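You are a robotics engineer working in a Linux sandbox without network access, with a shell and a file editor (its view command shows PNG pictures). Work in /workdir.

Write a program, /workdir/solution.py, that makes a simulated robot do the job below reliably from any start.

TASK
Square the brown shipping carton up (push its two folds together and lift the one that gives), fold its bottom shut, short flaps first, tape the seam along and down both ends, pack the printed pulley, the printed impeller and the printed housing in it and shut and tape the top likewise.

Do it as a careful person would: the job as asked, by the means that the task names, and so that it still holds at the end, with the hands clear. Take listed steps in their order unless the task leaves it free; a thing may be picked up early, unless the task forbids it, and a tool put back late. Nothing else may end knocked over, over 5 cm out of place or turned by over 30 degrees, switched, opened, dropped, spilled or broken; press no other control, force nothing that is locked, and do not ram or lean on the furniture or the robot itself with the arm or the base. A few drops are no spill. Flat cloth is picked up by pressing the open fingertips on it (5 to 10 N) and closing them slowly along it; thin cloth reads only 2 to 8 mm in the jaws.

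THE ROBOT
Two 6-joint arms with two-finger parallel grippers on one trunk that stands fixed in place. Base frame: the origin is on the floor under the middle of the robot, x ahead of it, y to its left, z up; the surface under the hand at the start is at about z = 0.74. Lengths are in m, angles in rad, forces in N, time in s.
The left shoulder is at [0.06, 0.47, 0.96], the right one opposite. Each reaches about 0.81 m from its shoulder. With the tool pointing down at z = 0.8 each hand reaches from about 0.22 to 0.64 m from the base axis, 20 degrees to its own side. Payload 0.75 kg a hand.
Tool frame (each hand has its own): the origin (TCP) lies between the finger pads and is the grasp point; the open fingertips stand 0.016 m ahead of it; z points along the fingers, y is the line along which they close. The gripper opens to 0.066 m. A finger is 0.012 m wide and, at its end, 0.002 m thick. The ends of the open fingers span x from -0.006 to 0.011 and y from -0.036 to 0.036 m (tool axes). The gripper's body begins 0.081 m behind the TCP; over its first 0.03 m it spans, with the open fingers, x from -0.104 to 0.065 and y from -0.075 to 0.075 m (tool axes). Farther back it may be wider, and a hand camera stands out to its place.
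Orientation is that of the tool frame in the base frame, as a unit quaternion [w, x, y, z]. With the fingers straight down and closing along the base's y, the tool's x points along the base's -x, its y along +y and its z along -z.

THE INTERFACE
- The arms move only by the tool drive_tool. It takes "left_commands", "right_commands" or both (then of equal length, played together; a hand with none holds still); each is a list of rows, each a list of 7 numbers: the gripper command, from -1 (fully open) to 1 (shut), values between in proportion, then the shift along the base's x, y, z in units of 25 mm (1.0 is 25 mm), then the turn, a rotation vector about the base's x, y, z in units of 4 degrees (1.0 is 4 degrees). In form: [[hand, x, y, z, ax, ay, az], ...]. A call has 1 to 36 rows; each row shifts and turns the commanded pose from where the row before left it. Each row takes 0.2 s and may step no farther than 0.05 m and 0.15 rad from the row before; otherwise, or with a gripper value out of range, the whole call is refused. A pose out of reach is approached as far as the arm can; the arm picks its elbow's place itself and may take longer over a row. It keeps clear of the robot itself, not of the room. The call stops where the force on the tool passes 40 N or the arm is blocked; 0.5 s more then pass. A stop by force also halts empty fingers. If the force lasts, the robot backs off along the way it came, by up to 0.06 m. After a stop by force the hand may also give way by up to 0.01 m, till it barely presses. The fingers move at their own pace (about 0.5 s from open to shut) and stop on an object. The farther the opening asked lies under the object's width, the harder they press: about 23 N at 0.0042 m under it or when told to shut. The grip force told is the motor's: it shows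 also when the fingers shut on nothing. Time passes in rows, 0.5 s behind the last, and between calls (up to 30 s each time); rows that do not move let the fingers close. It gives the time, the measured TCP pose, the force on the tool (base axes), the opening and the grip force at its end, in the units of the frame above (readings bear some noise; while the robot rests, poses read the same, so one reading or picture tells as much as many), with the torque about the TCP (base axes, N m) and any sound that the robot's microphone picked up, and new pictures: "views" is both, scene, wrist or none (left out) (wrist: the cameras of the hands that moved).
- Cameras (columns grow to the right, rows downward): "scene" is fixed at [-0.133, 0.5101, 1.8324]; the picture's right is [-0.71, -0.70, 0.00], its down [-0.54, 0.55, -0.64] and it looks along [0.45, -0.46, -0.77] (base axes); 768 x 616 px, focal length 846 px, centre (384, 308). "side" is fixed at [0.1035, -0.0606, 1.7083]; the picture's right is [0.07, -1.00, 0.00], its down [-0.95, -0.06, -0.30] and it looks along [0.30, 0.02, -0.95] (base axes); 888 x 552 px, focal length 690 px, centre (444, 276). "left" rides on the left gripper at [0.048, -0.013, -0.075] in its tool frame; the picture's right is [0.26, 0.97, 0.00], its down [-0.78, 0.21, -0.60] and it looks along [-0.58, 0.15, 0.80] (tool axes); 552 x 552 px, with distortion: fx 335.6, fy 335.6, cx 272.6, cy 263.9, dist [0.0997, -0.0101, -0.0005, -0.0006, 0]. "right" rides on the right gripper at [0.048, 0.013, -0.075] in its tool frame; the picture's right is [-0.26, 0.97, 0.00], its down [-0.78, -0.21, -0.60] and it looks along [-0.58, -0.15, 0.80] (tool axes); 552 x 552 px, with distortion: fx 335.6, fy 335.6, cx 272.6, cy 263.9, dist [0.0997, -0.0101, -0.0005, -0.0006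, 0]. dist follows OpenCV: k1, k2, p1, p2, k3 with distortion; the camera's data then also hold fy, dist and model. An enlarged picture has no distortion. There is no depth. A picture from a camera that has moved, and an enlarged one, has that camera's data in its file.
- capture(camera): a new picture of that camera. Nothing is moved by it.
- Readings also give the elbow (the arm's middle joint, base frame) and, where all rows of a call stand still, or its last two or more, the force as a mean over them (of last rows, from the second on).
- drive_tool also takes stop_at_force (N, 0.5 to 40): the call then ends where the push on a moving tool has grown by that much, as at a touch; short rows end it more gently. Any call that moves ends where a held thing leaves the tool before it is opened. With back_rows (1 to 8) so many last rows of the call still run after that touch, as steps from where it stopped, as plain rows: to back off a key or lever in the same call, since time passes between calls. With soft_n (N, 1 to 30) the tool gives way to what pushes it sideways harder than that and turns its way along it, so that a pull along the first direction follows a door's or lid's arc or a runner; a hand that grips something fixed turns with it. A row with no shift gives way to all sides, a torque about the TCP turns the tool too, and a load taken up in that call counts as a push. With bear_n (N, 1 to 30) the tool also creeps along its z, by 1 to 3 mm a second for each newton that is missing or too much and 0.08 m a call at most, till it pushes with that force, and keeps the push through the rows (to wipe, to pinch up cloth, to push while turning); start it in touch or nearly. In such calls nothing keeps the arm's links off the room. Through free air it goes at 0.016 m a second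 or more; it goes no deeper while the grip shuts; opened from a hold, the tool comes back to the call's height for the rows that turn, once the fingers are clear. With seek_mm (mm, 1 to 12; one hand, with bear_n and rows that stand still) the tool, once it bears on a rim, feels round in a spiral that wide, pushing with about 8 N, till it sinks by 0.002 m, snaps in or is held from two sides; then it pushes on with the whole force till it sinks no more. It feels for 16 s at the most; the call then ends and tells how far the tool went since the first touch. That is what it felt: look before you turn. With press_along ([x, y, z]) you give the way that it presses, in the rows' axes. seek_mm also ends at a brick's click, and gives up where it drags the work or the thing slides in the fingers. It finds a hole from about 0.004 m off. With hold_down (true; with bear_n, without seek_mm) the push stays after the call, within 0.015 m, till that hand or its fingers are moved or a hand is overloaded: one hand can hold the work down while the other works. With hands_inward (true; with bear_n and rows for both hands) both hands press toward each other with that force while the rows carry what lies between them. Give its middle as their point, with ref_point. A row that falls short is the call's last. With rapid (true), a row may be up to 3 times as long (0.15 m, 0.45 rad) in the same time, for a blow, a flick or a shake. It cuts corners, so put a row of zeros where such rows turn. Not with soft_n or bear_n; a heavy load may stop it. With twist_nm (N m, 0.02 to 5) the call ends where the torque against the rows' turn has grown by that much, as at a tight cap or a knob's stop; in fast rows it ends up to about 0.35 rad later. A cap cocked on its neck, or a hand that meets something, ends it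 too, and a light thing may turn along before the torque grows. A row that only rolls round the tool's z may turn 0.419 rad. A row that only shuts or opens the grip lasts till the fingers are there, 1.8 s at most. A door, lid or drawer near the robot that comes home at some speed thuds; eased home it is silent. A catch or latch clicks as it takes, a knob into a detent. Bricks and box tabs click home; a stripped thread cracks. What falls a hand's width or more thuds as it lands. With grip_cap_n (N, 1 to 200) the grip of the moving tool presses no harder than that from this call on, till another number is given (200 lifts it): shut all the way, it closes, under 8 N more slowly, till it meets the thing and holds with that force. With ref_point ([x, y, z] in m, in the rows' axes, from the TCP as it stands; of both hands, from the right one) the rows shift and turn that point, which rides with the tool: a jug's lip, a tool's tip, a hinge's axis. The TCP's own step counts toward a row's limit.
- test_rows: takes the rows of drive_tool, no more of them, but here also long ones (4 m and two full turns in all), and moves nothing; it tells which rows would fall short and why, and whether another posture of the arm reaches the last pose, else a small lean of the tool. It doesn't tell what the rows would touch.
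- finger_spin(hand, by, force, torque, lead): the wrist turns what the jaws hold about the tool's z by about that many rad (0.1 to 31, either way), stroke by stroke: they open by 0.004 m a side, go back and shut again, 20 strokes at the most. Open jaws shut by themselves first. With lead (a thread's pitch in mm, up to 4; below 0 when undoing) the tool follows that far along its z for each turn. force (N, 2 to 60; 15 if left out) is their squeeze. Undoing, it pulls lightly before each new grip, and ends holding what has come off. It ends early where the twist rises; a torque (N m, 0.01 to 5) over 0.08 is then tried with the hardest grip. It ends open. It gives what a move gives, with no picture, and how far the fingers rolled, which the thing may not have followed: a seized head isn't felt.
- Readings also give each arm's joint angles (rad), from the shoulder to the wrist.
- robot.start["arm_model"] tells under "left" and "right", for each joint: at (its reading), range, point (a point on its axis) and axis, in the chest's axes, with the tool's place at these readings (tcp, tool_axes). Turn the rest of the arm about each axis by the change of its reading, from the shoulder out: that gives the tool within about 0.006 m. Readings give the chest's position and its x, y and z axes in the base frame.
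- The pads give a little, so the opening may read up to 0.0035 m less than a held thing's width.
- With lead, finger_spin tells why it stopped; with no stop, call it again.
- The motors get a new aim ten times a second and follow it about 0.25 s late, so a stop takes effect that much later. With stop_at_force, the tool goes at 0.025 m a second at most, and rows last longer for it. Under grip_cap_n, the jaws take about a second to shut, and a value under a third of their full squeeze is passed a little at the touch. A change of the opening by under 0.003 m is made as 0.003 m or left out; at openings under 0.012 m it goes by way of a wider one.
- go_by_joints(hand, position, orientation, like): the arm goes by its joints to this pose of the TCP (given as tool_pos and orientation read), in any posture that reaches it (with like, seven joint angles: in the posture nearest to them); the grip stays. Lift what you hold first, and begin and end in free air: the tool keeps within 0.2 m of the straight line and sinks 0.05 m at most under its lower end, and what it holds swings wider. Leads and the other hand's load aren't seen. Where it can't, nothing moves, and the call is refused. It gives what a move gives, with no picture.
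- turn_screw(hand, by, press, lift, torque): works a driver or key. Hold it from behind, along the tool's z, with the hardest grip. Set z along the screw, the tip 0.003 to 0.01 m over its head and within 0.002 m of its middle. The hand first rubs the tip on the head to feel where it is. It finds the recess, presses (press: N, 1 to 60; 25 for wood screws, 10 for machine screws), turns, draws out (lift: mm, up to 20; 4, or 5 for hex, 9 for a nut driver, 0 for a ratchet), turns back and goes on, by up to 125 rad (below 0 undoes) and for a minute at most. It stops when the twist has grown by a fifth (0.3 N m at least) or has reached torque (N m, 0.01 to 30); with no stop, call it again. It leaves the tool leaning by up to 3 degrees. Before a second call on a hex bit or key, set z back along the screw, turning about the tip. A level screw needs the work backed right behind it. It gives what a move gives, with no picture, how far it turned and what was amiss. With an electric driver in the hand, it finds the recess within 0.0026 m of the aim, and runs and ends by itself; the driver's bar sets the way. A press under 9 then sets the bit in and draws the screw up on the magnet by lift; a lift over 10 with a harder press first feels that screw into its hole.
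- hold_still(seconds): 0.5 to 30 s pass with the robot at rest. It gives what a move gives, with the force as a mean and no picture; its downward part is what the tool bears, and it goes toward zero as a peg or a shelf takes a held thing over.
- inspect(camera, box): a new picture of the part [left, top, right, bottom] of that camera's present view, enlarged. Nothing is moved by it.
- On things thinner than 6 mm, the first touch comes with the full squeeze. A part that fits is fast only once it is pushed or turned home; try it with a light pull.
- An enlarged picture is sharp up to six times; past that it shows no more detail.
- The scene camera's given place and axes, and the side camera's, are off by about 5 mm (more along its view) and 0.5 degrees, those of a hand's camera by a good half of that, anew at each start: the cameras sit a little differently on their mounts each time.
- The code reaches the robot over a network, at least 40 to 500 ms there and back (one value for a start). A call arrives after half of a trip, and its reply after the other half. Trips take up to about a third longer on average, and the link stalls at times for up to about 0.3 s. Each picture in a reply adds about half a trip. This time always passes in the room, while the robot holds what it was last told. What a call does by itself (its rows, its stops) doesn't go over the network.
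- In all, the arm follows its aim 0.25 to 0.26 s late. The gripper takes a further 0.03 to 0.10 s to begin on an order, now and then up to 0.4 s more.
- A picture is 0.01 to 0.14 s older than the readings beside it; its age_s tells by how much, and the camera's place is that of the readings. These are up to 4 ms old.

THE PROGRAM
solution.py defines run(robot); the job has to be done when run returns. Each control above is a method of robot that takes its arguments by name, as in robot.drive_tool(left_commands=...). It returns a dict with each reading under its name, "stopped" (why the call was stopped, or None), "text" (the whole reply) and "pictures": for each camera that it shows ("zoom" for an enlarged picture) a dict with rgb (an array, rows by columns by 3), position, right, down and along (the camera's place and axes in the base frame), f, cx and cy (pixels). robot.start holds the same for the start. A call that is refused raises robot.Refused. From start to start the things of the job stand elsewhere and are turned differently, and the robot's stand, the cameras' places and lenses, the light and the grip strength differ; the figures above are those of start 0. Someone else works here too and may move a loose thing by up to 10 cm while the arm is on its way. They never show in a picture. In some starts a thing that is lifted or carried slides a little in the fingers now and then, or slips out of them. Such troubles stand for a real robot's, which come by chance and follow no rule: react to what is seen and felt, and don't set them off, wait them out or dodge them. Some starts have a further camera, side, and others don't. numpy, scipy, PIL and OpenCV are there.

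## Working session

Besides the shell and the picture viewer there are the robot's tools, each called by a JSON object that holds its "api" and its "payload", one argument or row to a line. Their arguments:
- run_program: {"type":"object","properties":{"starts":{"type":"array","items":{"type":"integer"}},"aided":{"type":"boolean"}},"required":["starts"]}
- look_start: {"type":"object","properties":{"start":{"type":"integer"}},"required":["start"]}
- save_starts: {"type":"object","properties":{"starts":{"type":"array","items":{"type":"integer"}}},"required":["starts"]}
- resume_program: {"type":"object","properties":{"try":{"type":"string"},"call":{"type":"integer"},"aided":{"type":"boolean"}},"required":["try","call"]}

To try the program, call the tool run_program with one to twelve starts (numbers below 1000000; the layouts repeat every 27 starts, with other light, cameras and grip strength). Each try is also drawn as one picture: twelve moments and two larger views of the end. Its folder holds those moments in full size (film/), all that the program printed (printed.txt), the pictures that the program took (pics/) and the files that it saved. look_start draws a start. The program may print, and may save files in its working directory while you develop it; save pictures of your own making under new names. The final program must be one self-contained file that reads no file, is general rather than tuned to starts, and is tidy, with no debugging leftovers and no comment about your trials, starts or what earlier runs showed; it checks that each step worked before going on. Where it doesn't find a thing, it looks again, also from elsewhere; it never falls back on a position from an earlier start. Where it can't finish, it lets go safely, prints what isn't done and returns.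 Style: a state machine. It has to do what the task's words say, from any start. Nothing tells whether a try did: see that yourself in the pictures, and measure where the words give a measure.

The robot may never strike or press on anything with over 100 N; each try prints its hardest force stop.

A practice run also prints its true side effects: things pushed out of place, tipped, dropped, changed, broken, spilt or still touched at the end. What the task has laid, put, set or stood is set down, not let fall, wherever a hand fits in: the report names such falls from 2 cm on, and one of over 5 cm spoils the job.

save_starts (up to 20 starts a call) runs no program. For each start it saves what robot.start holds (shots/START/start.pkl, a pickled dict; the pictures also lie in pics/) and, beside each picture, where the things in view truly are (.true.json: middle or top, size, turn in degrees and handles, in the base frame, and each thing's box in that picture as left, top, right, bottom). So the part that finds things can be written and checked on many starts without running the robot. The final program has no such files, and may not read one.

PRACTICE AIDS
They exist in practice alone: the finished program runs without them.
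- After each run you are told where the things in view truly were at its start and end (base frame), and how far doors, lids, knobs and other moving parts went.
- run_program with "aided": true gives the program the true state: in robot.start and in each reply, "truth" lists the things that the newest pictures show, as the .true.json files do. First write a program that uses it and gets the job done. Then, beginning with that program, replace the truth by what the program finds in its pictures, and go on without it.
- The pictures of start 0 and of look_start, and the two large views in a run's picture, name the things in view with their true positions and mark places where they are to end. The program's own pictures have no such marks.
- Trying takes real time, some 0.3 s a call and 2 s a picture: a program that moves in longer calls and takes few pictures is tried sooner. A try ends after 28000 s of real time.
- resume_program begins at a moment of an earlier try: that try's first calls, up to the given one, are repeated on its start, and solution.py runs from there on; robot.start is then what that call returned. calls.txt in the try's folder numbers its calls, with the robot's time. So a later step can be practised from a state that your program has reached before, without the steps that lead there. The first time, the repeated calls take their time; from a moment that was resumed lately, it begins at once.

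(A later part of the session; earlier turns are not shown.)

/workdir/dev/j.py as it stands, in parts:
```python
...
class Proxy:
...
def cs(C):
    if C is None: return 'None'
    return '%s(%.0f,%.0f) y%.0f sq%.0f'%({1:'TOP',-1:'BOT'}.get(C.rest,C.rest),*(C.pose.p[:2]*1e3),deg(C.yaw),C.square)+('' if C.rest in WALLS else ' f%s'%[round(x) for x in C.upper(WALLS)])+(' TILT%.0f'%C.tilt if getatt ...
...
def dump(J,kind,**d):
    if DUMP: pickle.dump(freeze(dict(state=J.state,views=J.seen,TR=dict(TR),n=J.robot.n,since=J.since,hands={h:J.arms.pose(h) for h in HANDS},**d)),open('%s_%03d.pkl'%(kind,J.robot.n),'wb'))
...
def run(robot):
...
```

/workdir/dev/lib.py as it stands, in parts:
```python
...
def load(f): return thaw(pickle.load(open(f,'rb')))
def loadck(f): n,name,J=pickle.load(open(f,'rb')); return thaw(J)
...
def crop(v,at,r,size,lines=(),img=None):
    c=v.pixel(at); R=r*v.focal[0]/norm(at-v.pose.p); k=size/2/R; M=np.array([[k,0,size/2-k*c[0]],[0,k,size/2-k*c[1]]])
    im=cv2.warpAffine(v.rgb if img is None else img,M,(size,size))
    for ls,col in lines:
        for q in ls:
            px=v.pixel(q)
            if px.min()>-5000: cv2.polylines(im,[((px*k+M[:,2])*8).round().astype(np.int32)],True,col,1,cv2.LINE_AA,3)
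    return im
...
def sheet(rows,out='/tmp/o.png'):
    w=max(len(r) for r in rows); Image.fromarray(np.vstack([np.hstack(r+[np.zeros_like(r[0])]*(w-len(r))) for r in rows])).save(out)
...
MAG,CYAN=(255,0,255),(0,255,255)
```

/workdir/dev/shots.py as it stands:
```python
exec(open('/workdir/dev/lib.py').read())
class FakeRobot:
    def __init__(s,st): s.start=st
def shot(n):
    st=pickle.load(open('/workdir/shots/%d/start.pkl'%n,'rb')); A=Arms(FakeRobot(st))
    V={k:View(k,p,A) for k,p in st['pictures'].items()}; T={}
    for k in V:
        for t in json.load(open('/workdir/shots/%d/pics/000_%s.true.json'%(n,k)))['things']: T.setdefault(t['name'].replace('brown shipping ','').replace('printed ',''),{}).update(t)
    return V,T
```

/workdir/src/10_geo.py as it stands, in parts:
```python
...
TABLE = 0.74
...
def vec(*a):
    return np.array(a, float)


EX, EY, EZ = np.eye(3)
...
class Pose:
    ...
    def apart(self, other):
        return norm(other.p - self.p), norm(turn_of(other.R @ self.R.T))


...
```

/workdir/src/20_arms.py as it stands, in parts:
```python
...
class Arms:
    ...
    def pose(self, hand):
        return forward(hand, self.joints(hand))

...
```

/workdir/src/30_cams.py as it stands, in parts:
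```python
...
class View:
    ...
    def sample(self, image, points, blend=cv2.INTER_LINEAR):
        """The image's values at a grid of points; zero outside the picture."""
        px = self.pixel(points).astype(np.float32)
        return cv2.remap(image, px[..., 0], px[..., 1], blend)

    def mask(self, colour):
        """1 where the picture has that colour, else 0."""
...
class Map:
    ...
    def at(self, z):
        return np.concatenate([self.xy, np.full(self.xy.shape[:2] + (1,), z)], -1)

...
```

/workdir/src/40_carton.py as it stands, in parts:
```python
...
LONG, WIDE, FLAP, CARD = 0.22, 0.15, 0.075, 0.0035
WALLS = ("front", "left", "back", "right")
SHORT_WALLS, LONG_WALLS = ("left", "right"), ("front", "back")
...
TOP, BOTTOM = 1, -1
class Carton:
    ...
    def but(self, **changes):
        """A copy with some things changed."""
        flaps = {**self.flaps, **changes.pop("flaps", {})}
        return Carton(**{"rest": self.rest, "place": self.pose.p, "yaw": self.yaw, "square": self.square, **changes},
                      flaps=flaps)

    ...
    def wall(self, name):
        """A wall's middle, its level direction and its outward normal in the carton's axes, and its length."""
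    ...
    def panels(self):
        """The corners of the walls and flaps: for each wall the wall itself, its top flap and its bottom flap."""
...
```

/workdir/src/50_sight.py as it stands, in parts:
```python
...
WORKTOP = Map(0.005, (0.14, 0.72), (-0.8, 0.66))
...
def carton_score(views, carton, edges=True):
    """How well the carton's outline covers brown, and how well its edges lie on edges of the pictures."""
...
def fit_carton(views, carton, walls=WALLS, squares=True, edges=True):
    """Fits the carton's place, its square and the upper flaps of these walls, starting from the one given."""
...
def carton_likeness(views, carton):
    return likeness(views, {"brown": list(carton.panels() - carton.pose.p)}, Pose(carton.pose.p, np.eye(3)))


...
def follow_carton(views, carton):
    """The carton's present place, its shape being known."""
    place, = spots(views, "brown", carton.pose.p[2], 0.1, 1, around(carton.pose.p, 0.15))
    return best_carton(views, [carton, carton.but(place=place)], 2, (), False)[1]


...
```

```bash
cd /workdir; cat dev/j.py; echo -----; cat dev/dry.py; echo -----; cat dev/lib.py; echo ----; cat dev/lg.py dev/x.py
```

```text
# ---- dev harness
import pickle,time,os,base64,zlib,traceback,sys
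np.set_printoptions(precision=3,suppress=True,linewidth=190)
TR={}; LOG=[]; RESUME=None; FIX=True; STOP=None; MAXT=6; DUMP=True; VERB=()
class Proxy:
    def __init__(s,robot,n=0): s._r=robot; s.n=n; s.start=robot.start; s.Refused=robot.Refused; s.job=None
    def __getattr__(s,k):
        f=getattr(s._r,k)
        def g(**a):
            s.n+=1; r=f(**a); J=s.job
            for t in r.get('truth') or (): t['call']=s.n; TR[t['name'].replace('brown shipping ','').replace('printed ','')]=t
            if k!='capture' and J is not None:
                A=J.arms; A.reading=r
                LOG.append(dict(n=s.n,state=J.state,line=[f.lineno for f in traceback.extract_stack() if f.name not in('g','run','play','follow','move','<module>','wrapped')][-3:],aim=dict(A.aim),zero=dict(A.zero),push=dict(A.push),r={x:y for x,y in r.items() if x not in('pictures','truth')}))
                if J.state in VERB: show(J,'   ')
            return r
        return g
def freeze(o):
    if isinstance(o,Proxy): return {'__cls__':'Proxy'}
    if isinstance(o,Counter): return {'__cls__':'Counter','v':dict(o)}
    if isinstance(o,dict): return {k:freeze(v) for k,v in o.items() if k not in('pictures','truth') and not callable(v)}
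    if isinstance(o,(list,tuple)): return type(o)(freeze(v) for v in o)
    if type(o).__name__=='View': return {'__cls__':'View','name':o.name,'png':cv2.imencode('.png',o.rgb)[1],'focal':o.focal,'centre':o.centre,'size':o.size,'pose':freeze(o.pose),'joints':o.joints,'layers':{}}
    if type(o).__name__ in globals() and hasattr(o,'__dict__'): return {'__cls__':type(o).__name__,**freeze(o.__dict__)}
    return o
def thaw(o,robot=None):
    if isinstance(o,dict):
        if o.get('__cls__')=='Proxy': return robot
        if o.get('__cls__')=='Counter': return Counter(o['v'])
        if '__cls__' in o:
            c=globals()[o['__cls__']]; x=c.__new__(c); x.__dict__.update({k:thaw(v,robot) for k,v in o.items() if k!='__cls__'})
            if c is View: x.rgb=cv2.imdecode(x.png,1)
            return x
        return {k:thaw(v,robot) for k,v in o.items()}
    if isinstance(o,(list,tuple)): return type(o)(thaw(v,robot) for v in o)
    return o
def show(J,tag='',hands=HANDS):
    a=J.arms
    print(tag,'#%d'%J.robot.n,*['%s p%s miss%s g%.0f'%(h[0],np.round(a.pose(h).p*1e3).astype(int),np.round(a.miss(h)*1e3).astype(int),a.gap(h)*1e3) for h in hands],a.reading['stopped'] or '',a.reading.get('heard') or '')
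def truth_carton(since,old=None,TR=TR):
    C=Carton(TOP,(0,0),0,old.square if old else 90,old.flaps if old else None); C.pose=Pose(np.zeros(3),np.eye(3)); pts={}
    for k,t in TR.items():
        w=k.split()
        if w[0]!='carton' or t['call']<since or 'centre' not in t: continue
        if len(w)==1: pts[0]=t['centre']
        elif w[1] not in WALLS: continue
        elif w[2]=='wall': pts[3*WALLS.index(w[1])]=t['centre']; C.square=180-t['now'] if w[1]=='back' else t['now']
        else: pts[3*WALLS.index(w[1])+(1 if w[2]=='top' else 2)]=t['centre']; C.flaps[w[1],TOP if w[2]=='top' else BOTTOM]=t['now']
    if len(pts)<3: return None
    Q=C.panels(); a=np.array([Q[k].mean(0) for k in pts]); b=np.array([pts[k] for k in pts])
    if np.linalg.svd(a-a.mean(0))[1][1]<.01: return None
    R=Rotation.align_vectors(b-b.mean(0),a-a.mean(0))[0].as_matrix(); C.pose=Pose(b.mean(0)-R@a.mean(0),R)
    D=C.moved(Pose(np.zeros(3),np.eye(3))); D.tilt=deg(D.pose.apart(C.pose)[1]); D.lift=C.pose.p[2]-D.pose.p[2]
    return D
def cs(C):
    if C is None: return 'None'
    return '%s(%.0f,%.0f) y%.0f sq%.0f'%({1:'TOP',-1:'BOT'}.get(C.rest,C.rest),*(C.pose.p[:2]*1e3),deg(C.yaw),C.square)+('' if C.rest in WALLS else ' f%s'%[round(x) for x in C.upper(WALLS)])+(' TILT%.0f'%C.tilt if getattr(C,'tilt',0)>3 else '')
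def cdiff(a,b):
    """Largest distance of a panel corner to the nearest true one."""
    A,B=a.panels().reshape(-1,3),b.panels().reshape(-1,3); return np.linalg.norm(A[:,None]-B,axis=-1).min(1).max()
def dump(J,kind,**d):
    if DUMP: pickle.dump(freeze(dict(state=J.state,views=J.seen,TR=dict(TR),n=J.robot.n,since=J.since,hands={h:J.arms.pose(h) for h in HANDS},**d)),open('%s_%03d.pkl'%(kind,J.robot.n),'wb'))
def tpart(J,name):
    t=TR.get(name); return t and t['call']>=J.since and t
def spy(name,report):
    f=globals()[name]
    def g(views,*a,**k):
        if spy.depth: return f(views,*a,**k)
        spy.depth+=1; t=time.process_time()
        try: r=f(views,*a,**k)
        finally: spy.depth-=1
        spy.job.seen=views; spy.job.cpu+=time.process_time()-t
        return report(spy.job,r,*a,**k)
    globals()[name]=g
spy.depth=0
def r_carton(kind):
    def rep(J,r,*a,**k):
        C=r[1] if isinstance(r,tuple) else r; T=truth_carton(J.since,J.true); J.true=T or J.true
        d=cdiff(C,T) if C and T else 0; bad=T is not None and (C is None or d>.025)
        if kind!='follow' or bad or d>.012: print('    %s #%d'%(kind,J.robot.n),cs(C),'| true',cs(T),'d%.0f'%(d*1e3),'MISSEEN' if bad else '')
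        dump(J,'c'+kind,args=a,result=C,true=T)
        if bad and FIX: return (0,T) if isinstance(r,tuple) else T
        return r
    return rep
def r_part(J,r,name,*a):
    t=tpart(J,name); d=r and t and (r[0].p[:2]-t['centre'][:2])*1e3; y=r and t and name=='housing' and deg(wrap(bearing(r[0].R[:,0])-rad(t['yaw']),math.pi))
    bad=bool(t and (r is None or norm(d)>10 or abs(y)>10 or r[1]!=(name!='housing')))
    if J.state!='choose' or bad: print('    %s #%d'%(name,J.robot.n),r and (r[0].p[:2]*1e3).round(),'err',None if d is None or d is False else np.round(d),y and round(y),t and t['tilt'] or '',('MISSEEN',t['centre']) if bad else '')
    if J.state!='choose': dump(J,'p'+name,args=a,result=r)
    return r
def r_gun(J,r,*a):
    t=tpart(J,'blue tape gun'); print('    gun #%d'%J.robot.n,r and ((r.p[:2]*1e3).round(),round(deg(bearing(r.R[:,0])),1)),'| true',t and (t['centre'],t['yaw'],t['tilt'])); dump(J,'gun',args=a,result=r)
    return r
def r_hold(J,r,*a):
    print('    hold #%d dip %.1f'%(J.robot.n,deg(math.asin(-r.R[2,2]))),(r.p*1e3).round(1)); dump(J,'hold',args=a,result=r); return r
for _n,_r in dict(find_carton=r_carton('find'),find_flat_carton=r_carton('flat'),follow_carton=r_carton('follow'),fit_carton=r_carton('fit'),find_part=r_part,find_gun=r_gun,fit_hold=r_hold).items(): spy(_n,_r)
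class Halt(BaseException): pass
STATES='calibrate survey choose clear lay square_up roll turn fold_short spread pack fold_long take_gun tape_far_wall tape_seam tape_near_wall cut return_gun finish'.split()
def run(robot):
    robot=Proxy(robot); first='calibrate'; J=Job(robot); J.true=None; J.since=0; J.cpu=0; J.state=None
    if RESUME:
        robot.n,first,old=pickle.loads(zlib.decompress(base64.b64decode(RESUME))); old=thaw(old,robot); J.arms.__dict__.update(old.__dict__.pop('arms').__dict__); J.__dict__.update(old.__dict__); J.visits['trouble']=0
    robot.job=spy.job=J; J.seen=None
    def pictures(*a,f=J.pictures):
        if J.state!='survey': J.since=robot.n+1
        return f(*a)
    J.pictures=pictures
    for name in STATES:
        def wrapped(f=getattr(J,name),name=name):
            J.state=name; J.seen=None
            if name!='calibrate':
                J.visits[name,len(J.taped)]-=1; pickle.dump((robot.n,name,freeze(J)),open('ck_%03d_%s.pkl'%(robot.n,name),'wb')); J.visits[name,len(J.taped)]+=1
            if name!='choose': print('>%s #%d t=%.0f'%(name,robot.n,J.arms.reading['clock']))
            if STOP and STOP(J,name) or J.visits['trouble']>=MAXT: raise Halt()
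            return f()
        setattr(J,name,wrapped)
    try: J.run(first)
    except Halt: print('HALT')
    except Exception: traceback.print_exc(file=sys.stdout)
    print('END #%d t=%.0f cpu=%.0f'%(robot.n,J.arms.reading['clock'],J.cpu))
    pickle.dump(LOG,open('log.pkl','wb'))
-----
"""Dry run: no physics. Finds exceptions, reach problems and hand-body collisions with the ground."""
exec(open('/workdir/dev/shots.py').read())
import traceback
class Refused(Exception): pass
class Bot:
    Refused=Refused
    def __init__(s,st): s.start=st
class DryArms(Arms):
    t=0; worst=None; job=None
    def sync(s):
        r=s.reading=dict(s.reading); r['stopped']=None; r['heard']='rip snap'
        for h in HANDS:
            r[h+'_joint angles']=np.insert(s.aim[h]-s.zero[h],2,0).tolist()
            held=s.job.held.get(h)
            r[h+'_finger_gap']=np.mean(GAPS[held]) if held and s.grip[h]>.9 else (1-s.grip[h])/2*.066
    def anchor(s,h,q): s.aim[h]=q; s.anchored[h]=True; s.sync(); s.t+=2
    def play(s,tracks,push=None,rest=0,**o):
        n=max(len(t) for t in tracks.values()); s.t+=.2*(n+rest)+.8; J=s.job
        for i in range(n):
            for h,t in tracks.items():
                q=t[min(i,len(t)-1)]; jump=np.abs(q-s.aim[h]).max(); s.aim[h]=q; P=forward(h,q)
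                m=min((q-JOINT_RANGE[:,0]).min(),(JOINT_RANGE[:,1]-q).min()); pts=P@HAND_BODY
                rec=J.rec.setdefault(J.state,dict(lim=9,q5=9,jump=0,table=9,ground=9,hands=9))
                rec['lim']=min(rec['lim'],m); rec['q5']=min(rec['q5'],q[4]); rec['jump']=max(rec['jump'],jump)
                rec['table']=min(rec['table'],pts[4:,2].min()-TABLE)
                if J.ground is not None and P.p[2]<1.0: 
                    if J.held.get(h)=='gun': pts=np.concatenate([pts]+solids_of(GUN,P@J.hold.inverse())) if J.state not in('take_gun','return_gun') else pts
                    rec['ground']=min(rec['ground'],clearance(J.ground.heights,pts))
            a,b=(forward(h,s.aim[h])@HAND_BODY for h in HANDS); rec['hands']=min(rec['hands'],np.linalg.norm(a[:,None]-b,axis=-1).min())
        s.sync()
class G: pass
class Dry(Job):
    def __init__(s,n):
        st=pickle.load(open('/workdir/shots/%d/start.pkl'%n,'rb')); Job.__init__(s,Bot(st)); s.arms=DryArms(s.robot); s.arms.job=s; s.V,s.T=shot(n); s.rec={}; s.trail=[]; s.state=None
    def pictures(s,hands=HANDS): s.arms.t+=.6*(len(hands)+2); return []
    def calibrate(s):
        for h in HANDS:
            s.arms.anchor(h,PARK); s.lookout[h]=lookouts(h,vec(s.middle,0,.82),[s.V[k].pose.p for k in s.fixed])
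        return 'survey'
    def see_carton(s):
        s.withdraw(); s.pictures(); c=s.expected or s.carton; s.carton=c.but(yaw=np.float64(c.yaw+.01),square=np.float64(c.square),flaps={k:np.float64(v) for k,v in c.flaps.items()}); s.expected=None
    def confirm_carton(s): s.pictures()
    def is_inside(s,name):
        Job.is_inside(s,name); return True
def dry(n):
    global find_gun,find_part,find_flat_carton,Ground,fit_carton,fit_hold
    J=Dry(n); T=J.T; V=list(J.V.values()); g=T.get('blue tape gun')
    gun=placed(*g['centre'][:2],rad(g['yaw'])) if g else REAL['find_gun'](V) or placed(.45,-.5,0)
    c=T['carton']; yaw=rad(c['yaw']); flat=Carton('front',(0,0),yaw+math.pi,2); flat=flat.but(place=vec(*c['centre'])-flat.panels()[0].mean(0))
    parts={k:(placed(*T[k]['centre'][:2],rad(T[k]['yaw'])),k!='housing') for k in PARTS}
    find_gun=lambda *a: J.gun or gun
    find_part=lambda v,name,*a: J.parts.get(name) or parts[name]
    find_flat_carton=lambda v: flat
    def Ground(v,known):
        g=REAL['Ground'](V,known); x=WORKTOP.xy[...,0]; g.heights=np.where(x<STAND_EDGE,STAND_TOP,np.where(x>.6,g.heights,TABLE)); g.depth=max(g.depth,.55); return g
    fit_carton=lambda v,c,*a:(0,c)
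    fit_hold=lambda v,t,h:h
    for name in [k for k in vars(Job) if k in 'calibrate survey choose clear lay square_up roll turn fold_short spread pack fold_long take_gun tape_far_wall tape_seam tape_near_wall cut return_gun finish'.split()]:
        def wrapped(f=getattr(J,name),name=name):
            J.state=name
            if name!='choose': J.trail.append(name)
            return f()
        setattr(J,name,wrapped)
    print('--',n,end=' ')
    try: J.run()
    except Exception: traceback.print_exc(file=sys.stdout)
    if J.ground: print('t=%.0f'%J.arms.t,'mid %.3f shelf %.2f edge %.2f depth %.2f'%(J.middle,J.shelf,J.ground.edge,J.ground.depth),' '.join(t for t in J.trail[2:] if not t.startswith('tape_')).replace('square_up roll fold_short turn fold_long take_gun cut return_gun roll spread','..').replace('turn fold_short turn fold_long take_gun cut return_gun finish','..'))
    for k,r in J.rec.items():
        bad={x:round(float(y),3) for x,y in r.items() if {'lim':y<.03,'q5':y<.3,'jump':y>.45,'table':y<.003 and k!='square_up','ground':y<.012,'hands':y<.015 and k!='fold_long'}[x]}
        if bad: print('  ',k,bad)
    return J
REAL={k:globals()[k] for k in('find_gun','Ground')}
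if __name__=='__main__':
    for n in map(int,sys.argv[1:]): dry(n)
-----
import pickle,sys,glob,json,os
for f in sorted(glob.glob('/workdir/src/*.py')): exec(open(f).read())
from PIL import Image
np.set_printoptions(precision=3,suppress=True,linewidth=190)
exec(open('/workdir/dev/j.py').read().split("for _n,_r in")[0])
def load(f): return thaw(pickle.load(open(f,'rb')))
def loadck(f): n,name,J=pickle.load(open(f,'rb')); return thaw(J)
def rundir(r):
    return sorted(glob.glob('/workdir/runs/%s*'%r))[-1]
def crop(v,at,r,size,lines=(),img=None):
    c=v.pixel(at); R=r*v.focal[0]/norm(at-v.pose.p); k=size/2/R; M=np.array([[k,0,size/2-k*c[0]],[0,k,size/2-k*c[1]]])
    im=cv2.warpAffine(v.rgb if img is None else img,M,(size,size))
    for ls,col in lines:
        for q in ls:
            px=v.pixel(q)
            if px.min()>-5000: cv2.polylines(im,[((px*k+M[:,2])*8).round().astype(np.int32)],True,col,1,cv2.LINE_AA,3)
    return im
def whole(v,size,lines=()):
    k=size/max(v.size); im=np.zeros((size,size,3),np.uint8); a=cv2.resize(v.rgb,None,fx=k,fy=k,interpolation=cv2.INTER_AREA); im[:a.shape[0],:a.shape[1]]=a[:size,:size]
    for ls,col in lines:
        for q in ls:
            px=v.pixel(q)
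            if px.min()>-5000: cv2.polylines(im,[(px*k*8).round().astype(np.int32)],True,col,1,cv2.LINE_AA,3)
    return im
def sheet(rows,out='/tmp/o.png'):
    w=max(len(r) for r in rows); Image.fromarray(np.vstack([np.hstack(r+[np.zeros_like(r[0])]*(w-len(r))) for r in rows])).save(out)
def rings(solids): return [s[k:k+20] for s in solids if len(s)==40 for k in(0,20)]+[s[list(i)] for s in solids if len(s)==8 for i in((0,2,6,4),(1,3,7,5))]
MAG,CYAN=(255,0,255),(0,255,255)
----
"""lg.py run first last : the moves of a run"""
exec(open('/workdir/dev/lib.py').read())
L=pickle.load(open(rundir(sys.argv[1])+'/log.pkl','rb')); a,b=map(int,sys.argv[2:4]); hands=sys.argv[4:] or HANDS
for l in L:
    if a<=l['n']<=b:
        r=l['r']; out=[]
        for h in hands:
            P=forward(h,np.delete(r[h+'_joint angles'],2)+l['zero'][h]); G=forward(h,l['aim'][h]); t=P@(EZ*TIP)
            out.append('%s tip%s m%s g%.0f P%s'%(h[0],(t*1e3).round().astype(int),((t-G@(EZ*TIP))*1e3).round().astype(int),r[h+'_finger_gap']*1e3,l['push'][h].round().astype(int) if norm(l['push'][h])>.1 else ''))
        print(' '.join(('%d %s %s %s %s'%(l['n'],l['state'][:6],' '.join(out),r['stopped'] or '',r.get('heard') or '')).split()).replace('[ ','['))
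def tc(J):
    n=J.robot.n+1; J.robot.capture(camera='side'); return truth_carton(n,J.carton)
def lay(J):
    A=J.arms; A.swing({'left':PARK}); c=tc(J)
    for k,(dip,az,sg,N) in enumerate([(90,45,1,8),(78,45,1,8),(65,45,1,8),(52,80,1,8),(78,90,-1,8),(90,45,1,4)]):
        R=axes(slanted(heading(rad(az)),dip),y=sg*np.cross(EZ,heading(rad(az)))); P=tip_at(level(c.pose.p)+EZ*(.752+.008*math.cos(rad(dip))),R); d=EY*.04*(1 if k%2==0 else -1)
        A.swing({'right':P+EZ*.05}); A.move({'right':P+EZ*.012}); A.move({'right':P},step=.006); A.press({'right':-EZ*N}); z=A.pose('right')@(EZ*TIP)
        A.move({'right':P+d},step=.012); e=A.pose('right')@(EZ*TIP); A.press({'right':0*EZ}); A.shift({'right':EZ*.05}); c2=tc(J); print(dip,az,sg,N,'z',z,'hand',(e-z)*1e3,'carton',(c2.pose.p-c.pose.p)*1e3,round(deg(c2.yaw-c.yaw),1)); c=c2
    raise Halt()
Job.lay=lay
```

```bash
cd /workdir; ls runs | tail -8; ls runs/049_start15 | grep -v ck_ | head -80 | tr '\n' ' '; echo; cat dev/shots.py; tail -60 runs/049_start15/printed.txt | cut -c1-200
```

```text
045_start15
045_start3
046_start15
047_start15
048_start0
048_start15
048_start3
049_start15
calls.txt cfind_209.pkl cfind_269.pkl cfind_289.pkl cfind_389.pkl cfind_410.pkl cfind_428.pkl cfind_463.pkl cfind_492.pkl cfind_525.pkl cfind_541.pkl cfind_559.pkl cfind_575.pkl cfind_595.pkl cfind_615.pkl cfind_631.pkl cfind_651.pkl cfit_225.pkl cfit_308.pkl cfollow_198.pkl cfollow_214.pkl cfollow_274.pkl cfollow_294.pkl cfollow_395.pkl cfollow_415.pkl cfollow_447.pkl cfollow_479.pkl cfollow_509.pkl cfollow_530.pkl cfollow_546.pkl cfollow_564.pkl cfollow_580.pkl cfollow_600.pkl cfollow_620.pkl cfollow_636.pkl cfollow_656.pkl film film.png gun_229.pkl gun_234.pkl gun_264.pkl gun_312.pkl gun_317.pkl gun_384.pkl hold_245.pkl hold_329.pkl log.pkl phousing_498.pkl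 phousing_520.pkl pics pimpeller_469.pkl pimpeller_487.pkl ppulley_434.pkl ppulley_458.pkl printed.txt solution.py 
exec(open('/workdir/dev/lib.py').read())
class FakeRobot:
    def __init__(s,st): s.start=st
def shot(n):
    st=pickle.load(open('/workdir/shots/%d/start.pkl'%n,'rb')); A=Arms(FakeRobot(st))
    V={k:View(k,p,A) for k,p in st['pictures'].items()}; T={}
    for k in V:
        for t in json.load(open('/workdir/shots/%d/pics/000_%s.true.json'%(n,k)))['things']: T.setdefault(t['name'].replace('brown shipping ','').replace('printed ',''),{}).update(t)
    return V,T
fold_long: the carton has been moved
    find #289 BOT(361,-23) y183 sq88 f[52, 90, 51, 90] | true BOT(358,-19) y-177 sq87 f[53, 90, 53, 90] d6 
>fold_long #289 t=427
    follow #294 BOT(363,-23) y179 sq88 f[52, 90, 51, 90] | true BOT(358,-19) y-177 sq87 f[53, 90, 53, 90] d16 
    fit #308 BOT(360,-22) y183 sq88 f[90, 90, 89, 90] | true BOT(356,-19) y-177 sq87 f[90, 90, 90, 90] d7 
>take_gun #308 t=451
    gun #312 (array([ 426., -488.]), 6.9) | true ([0.423, -0.484, 0.769], 8.0, 0)
    gun #317 (array([ 422., -489.]), 5.7) | true ([0.423, -0.484, 0.769], 8.0, 0)
    hold #329 dip 39.0 [-54.  -18.5  12.5]
>tape_far_wall #330 t=489
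>tape_seam #339 t=502
>tape_near_wall #357 t=529
>cut #364 t=539
>return_gun #374 t=552
    gun #384 (array([ 433., -486.]), 6.9) | true ([0.43, -0.482, 0.769], 8.0, 0)
    find #389 BOT(359,-22) y183 sq88 f[78, 90, 79, 90] | true BOT(355,-19) y-177 sq88 f[90, 90, 90, 90] d17 
>roll #389 t=580
    follow #395 BOT(360,-23) y183 sq88 f[78, 90, 79, 90] | true BOT(355,-19) y-177 sq88 f[90, 90, 90, 90] d18 
    find #410 BOT(381,72) y180 sq92 f[90, 90, 92, 90] | true TOP(375,76) y0 sq88 f[1, 0, 0, 0] d77 MISSEEN
>spread #410 t=615
    find #428 TOP(378,74) y-1 sq88 f[-46, 1, -46, 0] | true TOP(374,79) y-1 sq88 f[-46, 0, -46, 0] d8 
>pack #428 t=643
    pulley #434 [255. 340.] err [ 3. -4.] False  
    pulley #458 [354.  42.] err [ 4. -4.] False 6 
    find #463 TOP(379,73) y-1 sq88 f[-46, 2, -46, -2] | true TOP(374,78) y-1 sq88 f[-46, 0, -46, 0] d9 
>pack #463 t=682
    impeller #469 [318. 441.] err [ 5. -5.] False  
    follow #479 TOP(385,85) y5 sq88 f[-46, 2, -46, -2] | true TOP(374,78) y-1 sq88 f[-46, 0, -46, 0] d32 MISSEEN
    impeller #487 [373. 109.] err [ 2. -5.] False  
    find #492 TOP(378,74) y-1 sq88 f[-46, 1, -45, -1] | true TOP(374,78) y-1 sq88 f[-46, 0, -46, 0] d8 
>pack #492 t=721
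    housing #498 [347. 341.] err [ 5. -7.] 0  
    follow #509 TOP(374,63) y3 sq88 f[-46, 1, -45, -1] | true TOP(374,78) y-1 sq88 f[-46, 0, -46, 0] d26 MISSEEN
    housing #520 [404.  43.] err [ 4. -6.] -1 6 
    find #525 TOP(378,73) y-1 sq88 f[-46, 1, -46, -2] | true TOP(374,78) y-1 sq88 f[-46, 0, -46, 0] d8 
>turn #525 t=759
    find #541 TOP(375,0) y-90 sq88 f[-46, -1, -42, -2] | true TOP(371,5) y-90 sq88 f[-46, 0, -46, -1] d8 
>fold_short #541 t=786
    find #559 TOP(380,2) y-90 sq88 f[-45, 88, -44, 87] | true TOP(377,6) y-89 sq88 f[-46, 89, -46, 88] d7 
>turn #559 t=818
    find #575 TOP(384,-30) y0 sq88 f[-45, 88, -34, 87] | true TOP(381,-25) y-179 sq88 f[-32, 88, -45, 87] d7 
>fold_long #575 t=844
    follow #580 TOP(392,-54) y4 sq88 f[-45, 88, -34, 87] | true TOP(389,-37) y-174 sq88 f[-32, 88, -68, 87] TILT8 d26 MISSEEN
fold_long: the carton has been moved
    find #595 TOP(393,-37) y-176 sq88 f[-34, 89, -46, 89] | true TOP(390,-33) y-175 sq88 f[-33, 88, -45, 87] d6 
>fold_long #595 t=871
    follow #600 TOP(408,-62) y-169 sq88 f[-34, 89, -46, 89] | true TOP(398,-47) y-170 sq88 f[-33, 88, -67, 87] TILT9 d25 
fold_long: the carton has been moved
    find #615 TOP(401,-40) y-171 sq88 f[-35, 87, -46, 88] | true TOP(397,-37) y-170 sq88 f[-34, 88, -46, 87] d6 
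>turn #615 t=895
    find #631 TOP(383,-27) y-180 sq88 f[-33, 88, -44, 89] | true TOP(380,-23) y-180 sq88 f[-32, 88, -45, 86] d7 
>fold_long #631 t=918
    follow #636 TOP(390,-56) y-177 sq88 f[-33, 88, -44, 89] | true TOP(385,-37) y-175 sq88 f[-32, 88, -65, 86] TILT9 d24 
fold_long: the carton has been moved
    find #651 TOP(388,-34) y-175 sq88 f[-35, 88, -45, 89] | true TOP(384,-30) y-175 sq88 f[-33, 88, -46, 86] d7 
>fold_long #651 t=944
    follow #656 TOP(398,-63) y-171 sq88 f[-35, 88, -45, 89] | true TOP(393,-44) y-169 sq87 f[-33, 88, -64, 86] TILT10 d23 
fold_long: the carton has been moved
HALT
END #666 t=966 cpu=103
```

```bash
cd /workdir; python - <<'E'
s=open('dev/j.py').read()
s=s.replace("""def run(robot):
    robot=Proxy(robot);""","""def run(robot):
    global print
    real=print; out=open('log.txt','w')
    def print(*a,**k): k['file']=out; real(*a,**k); out.flush()
    robot=Proxy(robot);""")
s=s.replace("traceback.print_exc(file=sys.stdout)","traceback.print_exc(file=out); real('CRASH')")
s=s.replace("""    pickle.dump(LOG,open('log.pkl','wb'))""","""    pickle.dump(LOG,open('log.pkl','wb')); real('END',J.state,'#%d t=%.0f troubles'%(robot.n,J.arms.reading['clock']),J.visits['trouble'])""")
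s=s.replace("    real=print; out","    import builtins; real=builtins.print; out")
open('dev/j.py','w').write(s)
E
cat > /tmp/t1.py <<'E'
exec(open('/workdir/dev/lib.py').read())
d=load('/workdir/runs/049_start15/cfind_410.pkl'); V=d['views']; G=d['args'][0]
for g in G: print(cs(g),g.flaps, g.pose.p)
for g in G:
    sc,c=fit_carton(V,g); print(round(sc),cs(c),carton_likeness(V,c),c.pose.p)
g=G[0].but(flaps={(w,BOTTOM):90 for w in WALLS}); sc,c=fit_carton(V,g); print(round(sc),cs(c),carton_likeness(V,c))
g=G[1].but(flaps={(w,BOTTOM):90 for w in WALLS},place=G[0].pose.p); sc,c2=fit_carton(V,g); print(round(sc),cs(c2),carton_likeness(V,c2))
sheet([[crop(v,c.pose.p,.2,350,[(c.panels(),MAG)]) for v in V],[crop(v,c.pose.p,.2,350,[(c2.panels(),MAG)]) for v in V]])
E
export OMP_NUM_THREADS=1; python /tmp/t1.py
```

```text
TOP(375,70) y0 sq88 f[0, 0, 0, 0] {('front', 1): 0.0, ('front', -1): np.float64(78.0), ('left', 1): 0.0, ('left', -1): 90, ('back', 1): 0.0, ('back', -1): np.float64(79.0), ('right', 1): 0.0, ('right', -1): 90} [0.375 0.07  0.807]
BOT(359,-22) y183 sq88 f[78, 90, 79, 90] {('front', 1): 0.0, ('front', -1): np.float64(78.0), ('left', 1): 0.0, ('left', -1): 90, ('back', 1): 0.0, ('back', -1): np.float64(79.0), ('right', 1): 0.0, ('right', -1): 90} [ 0.359 -0.022  0.866]
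133706 TOP(380,70) y-1 sq88 f[15, 4, 0, 0] 0.8813743091713723 [0.38  0.071 0.807]
137217 BOT(381,72) y180 sq92 f[90, 90, 92, 90] 0.938761977071329 [0.381 0.072 0.866]
147682 TOP(380,71) y-1 sq88 f[2, 0, -1, 0] 0.9531476065209519
137562 BOT(381,72) y180 sq92 f[90, 90, 92, 90] 0.938761977071329
```

View /tmp/o.png

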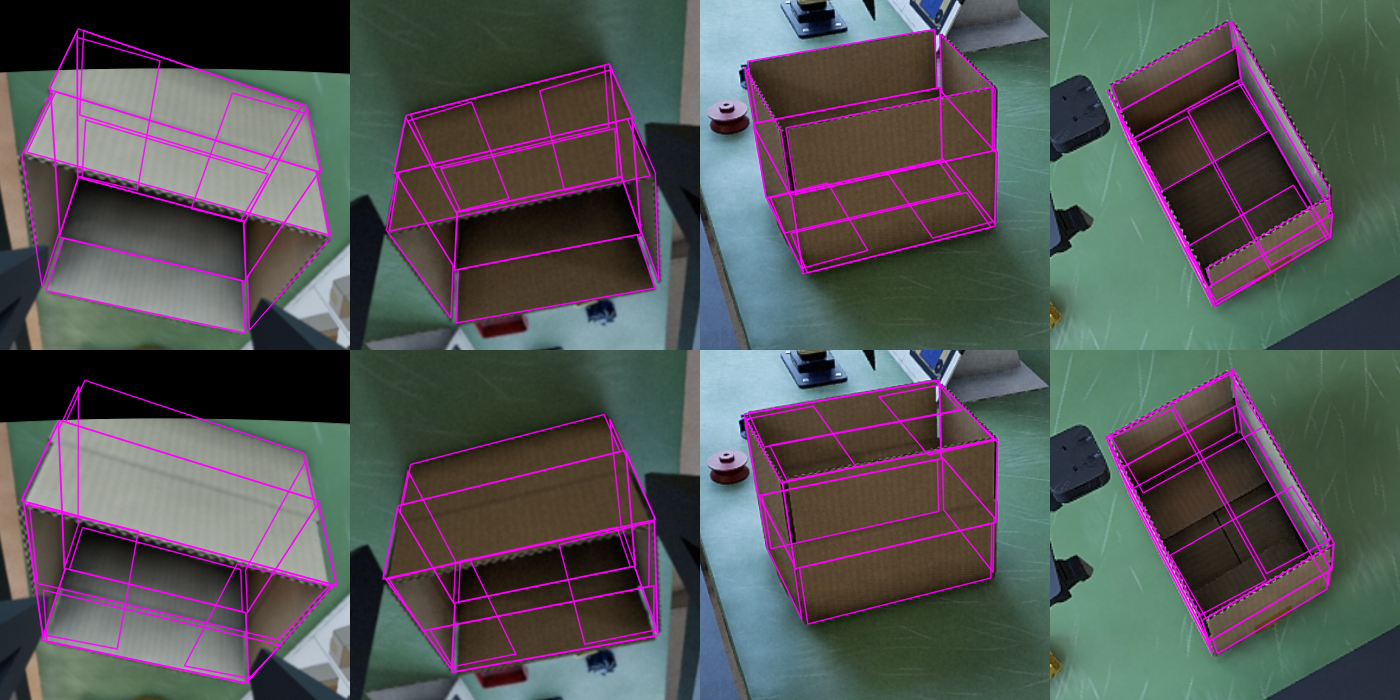

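```bash
cd /workdir; cat > /tmp/t2.py <<'E'
exec(open('/workdir/dev/lib.py').read())
for f in sorted(glob.glob('/workdir/runs/04[6-9]*/cfollow_*.pkl')):
    d=load(f); C=d['args'][0]; T=d['true']; out=[]
    for names in (('scene','side'),('scene',)):
        V=[v for v in d['views'] if v.name in names]
        t=time.time(); c=follow_carton(V,C); s0=fit_carton(V,C,(),False,True)[0]
        g=carton_score(V,c)/carton_score(V,C)
        # shifted belief
        D=C.but(place=C.pose.p+vec(.015,.015,0)); c2=follow_carton(V,D); g2=carton_score(V,c2)/carton_score(V,D)
        out.append('d%2.0f g%.3f | d%2.0f g%.3f'%(c.apart(C)*1e3,g,c2.apart(D)*1e3,g2))
    print(f[14:25],f[-7:-4],d['state'][:9].ljust(9),*out,'true',T and round(T.apart(C)*1e3) ,sep='  ')
E
export OMP_NUM_THREADS=1; time python /tmp/t2.py
```

```text
046_start15  117  lay        d 1 g1.000 | d22 g1.541  d 1 g1.001 | d22 g1.473  true  6
046_start15  133  lay        d 0 g1.000 | d21 g1.546  d 1 g1.001 | d22 g1.468  true  7
046_start15  149  lay        d 0 g1.000 | d21 g1.517  d 0 g1.000 | d21 g1.452  true  6
046_start15  165  lay        d 2 g1.002 | d22 g1.559  d 2 g1.003 | d22 g1.510  true  6
046_start15  181  lay        d 2 g1.001 | d22 g1.560  d 1 g1.001 | d21 g1.521  true  6
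046_start15  197  lay        d 1 g1.000 | d21 g1.570  d 1 g1.001 | d22 g1.520  true  7
046_start15  213  lay        d 1 g1.003 | d22 g1.592  d 1 g1.000 | d22 g1.531  true  6
046_start15  229  lay        d 1 g1.001 | d22 g1.564  d 1 g1.002 | d21 g1.510  true  6
046_start15  245  lay        d 2 g1.003 | d23 g1.586  d 1 g1.002 | d22 g1.526  true  6
048_start0/  116  lay        d 2 g1.005 | d22 g1.521  d 2 g1.004 | d22 g1.517  true  8
048_start0/  132  square_up  d 2 g1.003 | d21 g1.531  d 2 g1.002 | d23 g1.536  true  6
048_start0/  162  roll       d 1 g1.001 | d21 g1.491  d 0 g1.000 | d21 g1.462  true  6
048_start0/  182  fold_shor  d 4 g1.014 | d23 g1.700  d 5 g1.022 | d24 g1.526  true  7
048_start15  113  lay        d 0 g1.000 | d22 g1.564  d 0 g1.000 | d21 g1.519  true  7
048_start15  129  square_up  d 1 g1.002 | d22 g1.454  d 1 g1.002 | d22 g1.342  true  7
048_start15  159  roll       d 1 g1.001 | d21 g1.493  d 1 g1.003 | d21 g1.346  true  8
048_start15  179  fold_shor  d 0 g1.000 | d21 g1.531  d 3 g1.003 | d24 g1.319  true  6
048_start3/  116  lay        d 1 g1.003 | d22 g1.498  d 1 g1.003 | d22 g1.458  true  3
048_start3/  132  square_up  d 0 g1.000 | d21 g1.514  d 1 g1.000 | d22 g1.477  true  4
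048_start3/  162  roll       d 1 g1.004 | d21 g1.379  d 1 g1.006 | d21 g1.321  true  1
048_start3/  182  fold_shor  d 2 g1.002 | d22 g1.462  d 2 g1.004 | d22 g1.348  true  2
049_start15  198  turn       d 1 g1.002 | d22 g1.578  d 1 g1.002 | d22 g1.440  true  7
049_start15  214  fold_long  d 1 g1.001 | d22 g1.540  d 2 g1.002 | d23 g1.316  true  8
049_start15  274  fold_long  d 2 g1.008 | d23 g1.410  d 3 g1.005 | d23 g1.299  true  5
049_start15  294  fold_long  d 1 g1.002 | d21 g1.391  d 2 g1.005 | d21 g1.291  true  6
049_start15  395  roll       d 1 g1.002 | d22 g1.497  d 1 g1.005 | d22 g1.302  true  6
049_start15  415  spread     d 7 g1.143 | d23 g1.382  d 9 g1.148 | d24 g1.242  true  0
049_start15  447  pack       d 2 g1.006 | d23 g1.465  d 2 g1.011 | d23 g1.372  true  7
049_start15  479  pack       d 1 g1.002 | d22 g1.471  d 2 g1.006 | d23 g1.354  true  9
049_start15  509  pack       d 2 g1.007 | d23 g1.433  d 3 g1.015 | d23 g1.325  true  7
049_start15  530  turn       d 1 g1.003 | d22 g1.510  d 2 g1.009 | d23 g1.354  true  8
049_start15  546  fold_shor  d 0 g1.000 | d21 g1.549  d 3 g1.009 | d24 g1.421  true  7
049_start15  564  turn       d 0 g1.000 | d21 g1.745  d 1 g1.002 | d22 g1.648  true  7
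049_start15  580  fold_long  d33 g1.390 | d45 g1.484  d23 g1.161 | d35 g1.143  true  284
049_start15  600  fold_long  d37 g1.407 | d48 g1.573  d27 g1.183 | d38 g1.208  true  25
049_start15  620  turn       d 2 g1.003 | d23 g1.553  d 2 g1.002 | d23 g1.430  true  6
049_start15  636  fold_long  d35 g1.349 | d50 g1.554  d16 g1.130 | d22 g1.119  true  21
049_start15  656  fold_long  d36 g1.385 | d47 g1.548  d21 g1.161 | d32 g1.190  true  25
real	0m42.995s
user	0m42.138s
sys	0m0.492s
```

```bash
cd /workdir; ls runs/048_start0/ | grep -v ck_ | tr '\n' ' '; cat > /tmp/t3.py <<'E'
exec(open('/workdir/dev/lib.py').read())
rows=[]
for r in ('048_start15','048_start0','048_start3'):
    f=sorted(glob.glob('/workdir/runs/%s/cflat_*.pkl'%r))[0]; d=load(f); V=d['views']
    J=loadck(sorted(glob.glob('/workdir/runs/%s/ck_*_choose.pkl'%r))[0])
    def share(z):
        P=WORKTOP.at(z); a=sum(v.sample(v.mask('table'),P)>.9 for v in V); b=sum(v.sample(np.ones(v.size[::-1],np.float32),P)>.9 for v in V); return a/np.maximum(b,1),a,b
    s,a,b=share(TABLE); s2=share(TABLE+.05)[0]
    print(r,len(V),[v.name[0] for v in V],J.ground.edge,J.ground.depth)
    g=lambda m:cv2.resize(np.repeat((np.clip(m,0,1)*255).astype(np.uint8)[::-1,::-1,None],3,2),None,fx=1.6,fy=1.6,interpolation=cv2.INTER_NEAREST)
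    rows.append([g(s),g(s2),g((J.ground.heights-TABLE)/.15)])
sheet(rows)
E
export OMP_NUM_THREADS=1; python /tmp/t3.py
```

```text
calls.txt cfind_048.pkl cfind_111.pkl cfind_127.pkl cfind_156.pkl cfind_177.pkl cfind_193.pkl cflat_043.pkl cfollow_116.pkl cfollow_132.pkl cfollow_162.pkl cfollow_182.pkl film film.png gun_043.pkl log.pkl phousing_043.pkl phousing_071.pkl phousing_086.pkl pics pimpeller_043.pkl pimpeller_091.pkl pimpeller_106.pkl ppulley_043.pkl ppulley_053.pkl ppulley_066.pkl printed.txt solution.py 048_start15 24 ['s', 's', 'l', 's', 's', 'l', 's', 's', 'l', 's', 's', 'r', 's', 's', 'r', 's', 's', 'r', 's', 's', 'l', 'r', 's', 's'] 0.14 0.16000000000000003
048_start0 24 ['s', 's', 'l', 's', 's', 'l', 's', 's', 'l', 's', 's', 'r', 's', 's', 'r', 's', 's', 'r', 's', 's', 'l', 'r', 's', 's'] 0.2400000000000001 0.6300000000000004
048_start3 24 ['s', 's', 'l', 's', 's', 'l', 's', 's', 'l', 's', 's', 'r', 's', 's', 'r', 's', 's', 'r', 's', 's', 'l', 'r', 's', 's'] 0.2300000000000001 0.5900000000000004
```

View /tmp/o.png

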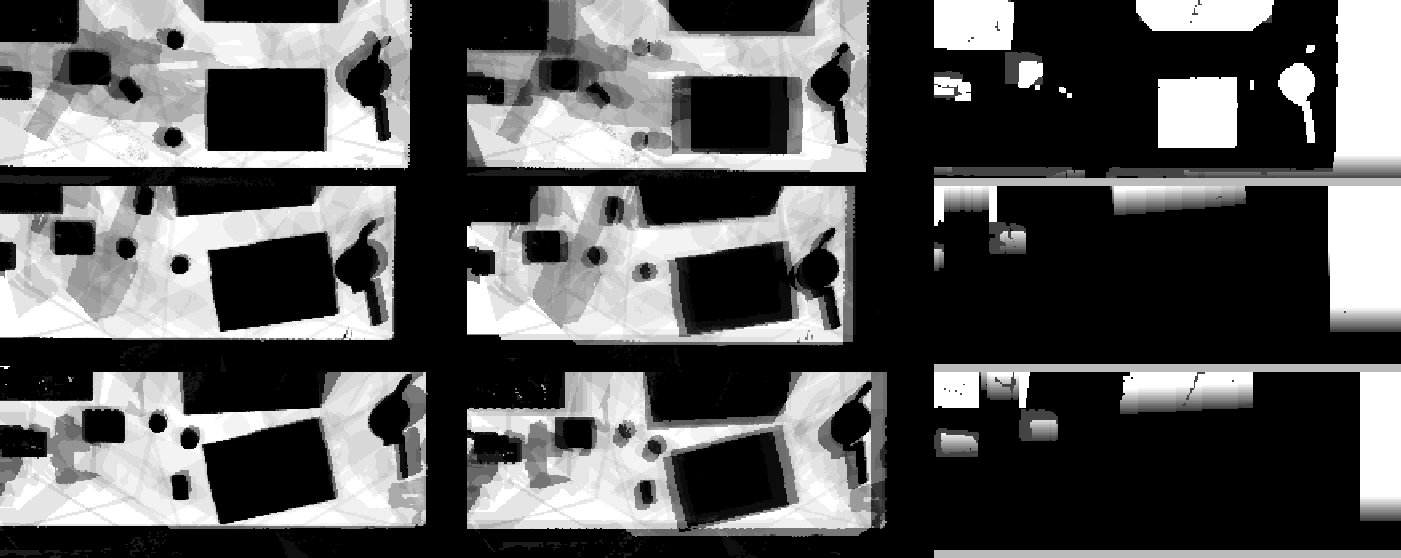

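```bash
cd /workdir; cat > /tmp/t4.py <<'E'
exec(open('/workdir/dev/lib.py').read())
def wallview(v,C,wall,k=2.2):
    m,a,o,L=C.wall(wall); s,t=np.meshgrid(np.arange(-.075,.075,.001/k),np.arange(.055,-.055,-.001/k))
    P=C.pose@(m+o*CARD/2+s[...,None]*a+t[...,None]*EZ*C.rest)
    if (v.pose.p-C.pose@m)@(C.pose.R@o)<.05: return None
    im=v.sample(v.rgb,P); return np.clip(im.astype(float)*130/max(np.median(im[...,0]),20),0,255).astype(np.uint8)
rows={w:[] for w in SHORT_WALLS}
for n in (389,428,541,559,575):
    d=load('/workdir/runs/049_start15/cfind_%d.pkl'%n); C=d['result']
    for w in SHORT_WALLS:
        for v in d['views']:
            im=wallview(v,C,w)
            if im is not None: im=im.copy(); cv2.putText(im,'%d %s %s x%.0f'%(n,v.name,w,(C.pose.R@C.wall(w)[2])[0]),(3,14),0,.45,CYAN); rows[w].append(im)
print({k:len(v) for k,v in rows.items()})
a=rows['left']+rows['right']; sheet([a[i:i+4] for i in range(0,len(a),4)])
E
export OMP_NUM_THREADS=1; python /tmp/t4.py; python dev/lg.py 049 329 375 right
```

```text
{'left': 6, 'right': 8}
330 take_g r tip[478 11 1117] m[-3 2 -8] g22 P
331 tape_f r tip[477 13 1038] m[-2 4 -10] g22 P
332 tape_f r tip[479 9 1046] m[0 -1 -3] g22 P
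333 tape_f r tip[478 8 1051] m[-1 -2 3] g22 P
334 tape_f r tip[478 10 1059] m[-1 1 11] g22 P
335 tape_f r tip[465 7 1049] m[4 -1 1] g22 P[-2 0 0]
336 tape_f r tip[462 9 1050] m[1 1 1] g22 P[-5 0 1]
337 tape_f r tip[457 10 1072] m[-4 2 7] g23 P[-5 0 1] rip
338 tape_f r tip[456 11 1089] m[-5 3 7] g23 P[-5 0 1] rip
339 tape_f r tip[460 9 1136] m[-3 0 6] g22 P[0 0 2]
340 tape_s r tip[448 9 1125] m[2 1 -6] g22 P
341 tape_s r tip[449 9 1113] m[-2 2 -4] g22 P[0 0 -8] rip
342 tape_s r tip[441 7 1114] m[-4 1 -4] g22 P[-1 0 -8] rip
343 tape_s r tip[423 7 1115] m[-2 1 -3] g22 P[-1 0 -8] rip
344 tape_s r tip[422 7 1114] m[-2 1 -4] g22 P[-1 0 -8]
345 tape_s r tip[422 7 1115] m[-3 1 -2] g22 P[-1 0 -8]
346 tape_s r tip[421 7 1114] m[-4 2 -4] g22 P[-1 0 -8]
347 tape_s r tip[421 7 1115] m[-4 1 -3] g22 P[-1 0 -8]
348 tape_s r tip[420 8 1115] m[-5 2 -3] g22 P[-1 0 -8]
349 tape_s r tip[403 5 1114] m[-2 1 -4] g22 P[-1 0 -8] rip
350 tape_s r tip[383 4 1114] m[-2 1 -3] g22 P[-1 0 -8] rip
351 tape_s r tip[363 3 1114] m[-2 1 -3] g22 P[-1 0 -8] rip
352 tape_s r tip[342 4 1115] m[-3 1 -3] g22 P[-1 0 -8] rip
353 tape_s r tip[321 3 1114] m[-4 2 -4] g22 P[-1 0 -8] rip
354 tape_s r tip[302 2 1115] m[-3 2 -3] g22 P[-1 0 -8] rip
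355 tape_s r tip[281 -1 1115] m[-4 1 -3] g22 P[-1 0 -8] rip
356 tape_s r tip[262 -1 1115] m[-3 2 -3] g22 P[-1 0 -8] rip
357 tape_s r tip[153 -8 1114] m[2 1 -3] g22 P
358 tape_n r tip[83 -10 1031] m[2 2 0] g22 P
359 tape_n r tip[81 -12 1028] m[0 1 -2] g22 P
360 tape_n r tip[81 -13 1031] m[0 0 0] g22 P
361 tape_n r tip[97 -11 1034] m[-2 0 3] g22 P[2 0 0] rip
362 tape_n r tip[99 -11 1034] m[0 1 3] g22 P[5 0 -1]
363 tape_n r tip[101 -12 1016] m[2 0 3] g22 P[5 0 -1] rip
364 tape_n r tip[100 -11 994] m[1 1 1] g22 P[5 0 -1] rip
365 cut r tip[117 -10 1006] m[1 1 0] g22 P[4 0 -2]
366 cut r tip[128 -10 1017] m[1 1 0] g22 P[4 0 -2]
367 cut r tip[141 -9 1025] m[3 1 -2] g22 P[4 0 -2] snap
368 cut r tip[142 -8 1028] m[3 2 1] g22 P
369 cut r tip[119 -10 1035] m[1 1 -1] g22 P
370 cut r tip[118 -9 1125] m[0 1 -2] g22 P
371 cut r tip[119 -10 1127] m[0 1 0] g22 P
372 cut r tip[119 -10 1127] m[0 1 0] g22 P
373 cut r tip[119 -9 1128] m[0 1 1] g22 P
374 cut r tip[201 -159 1125] m[3 1 -1] g22 P
375 return r tip[400 -422 1023] m[0 -2 -1] g22 P
```

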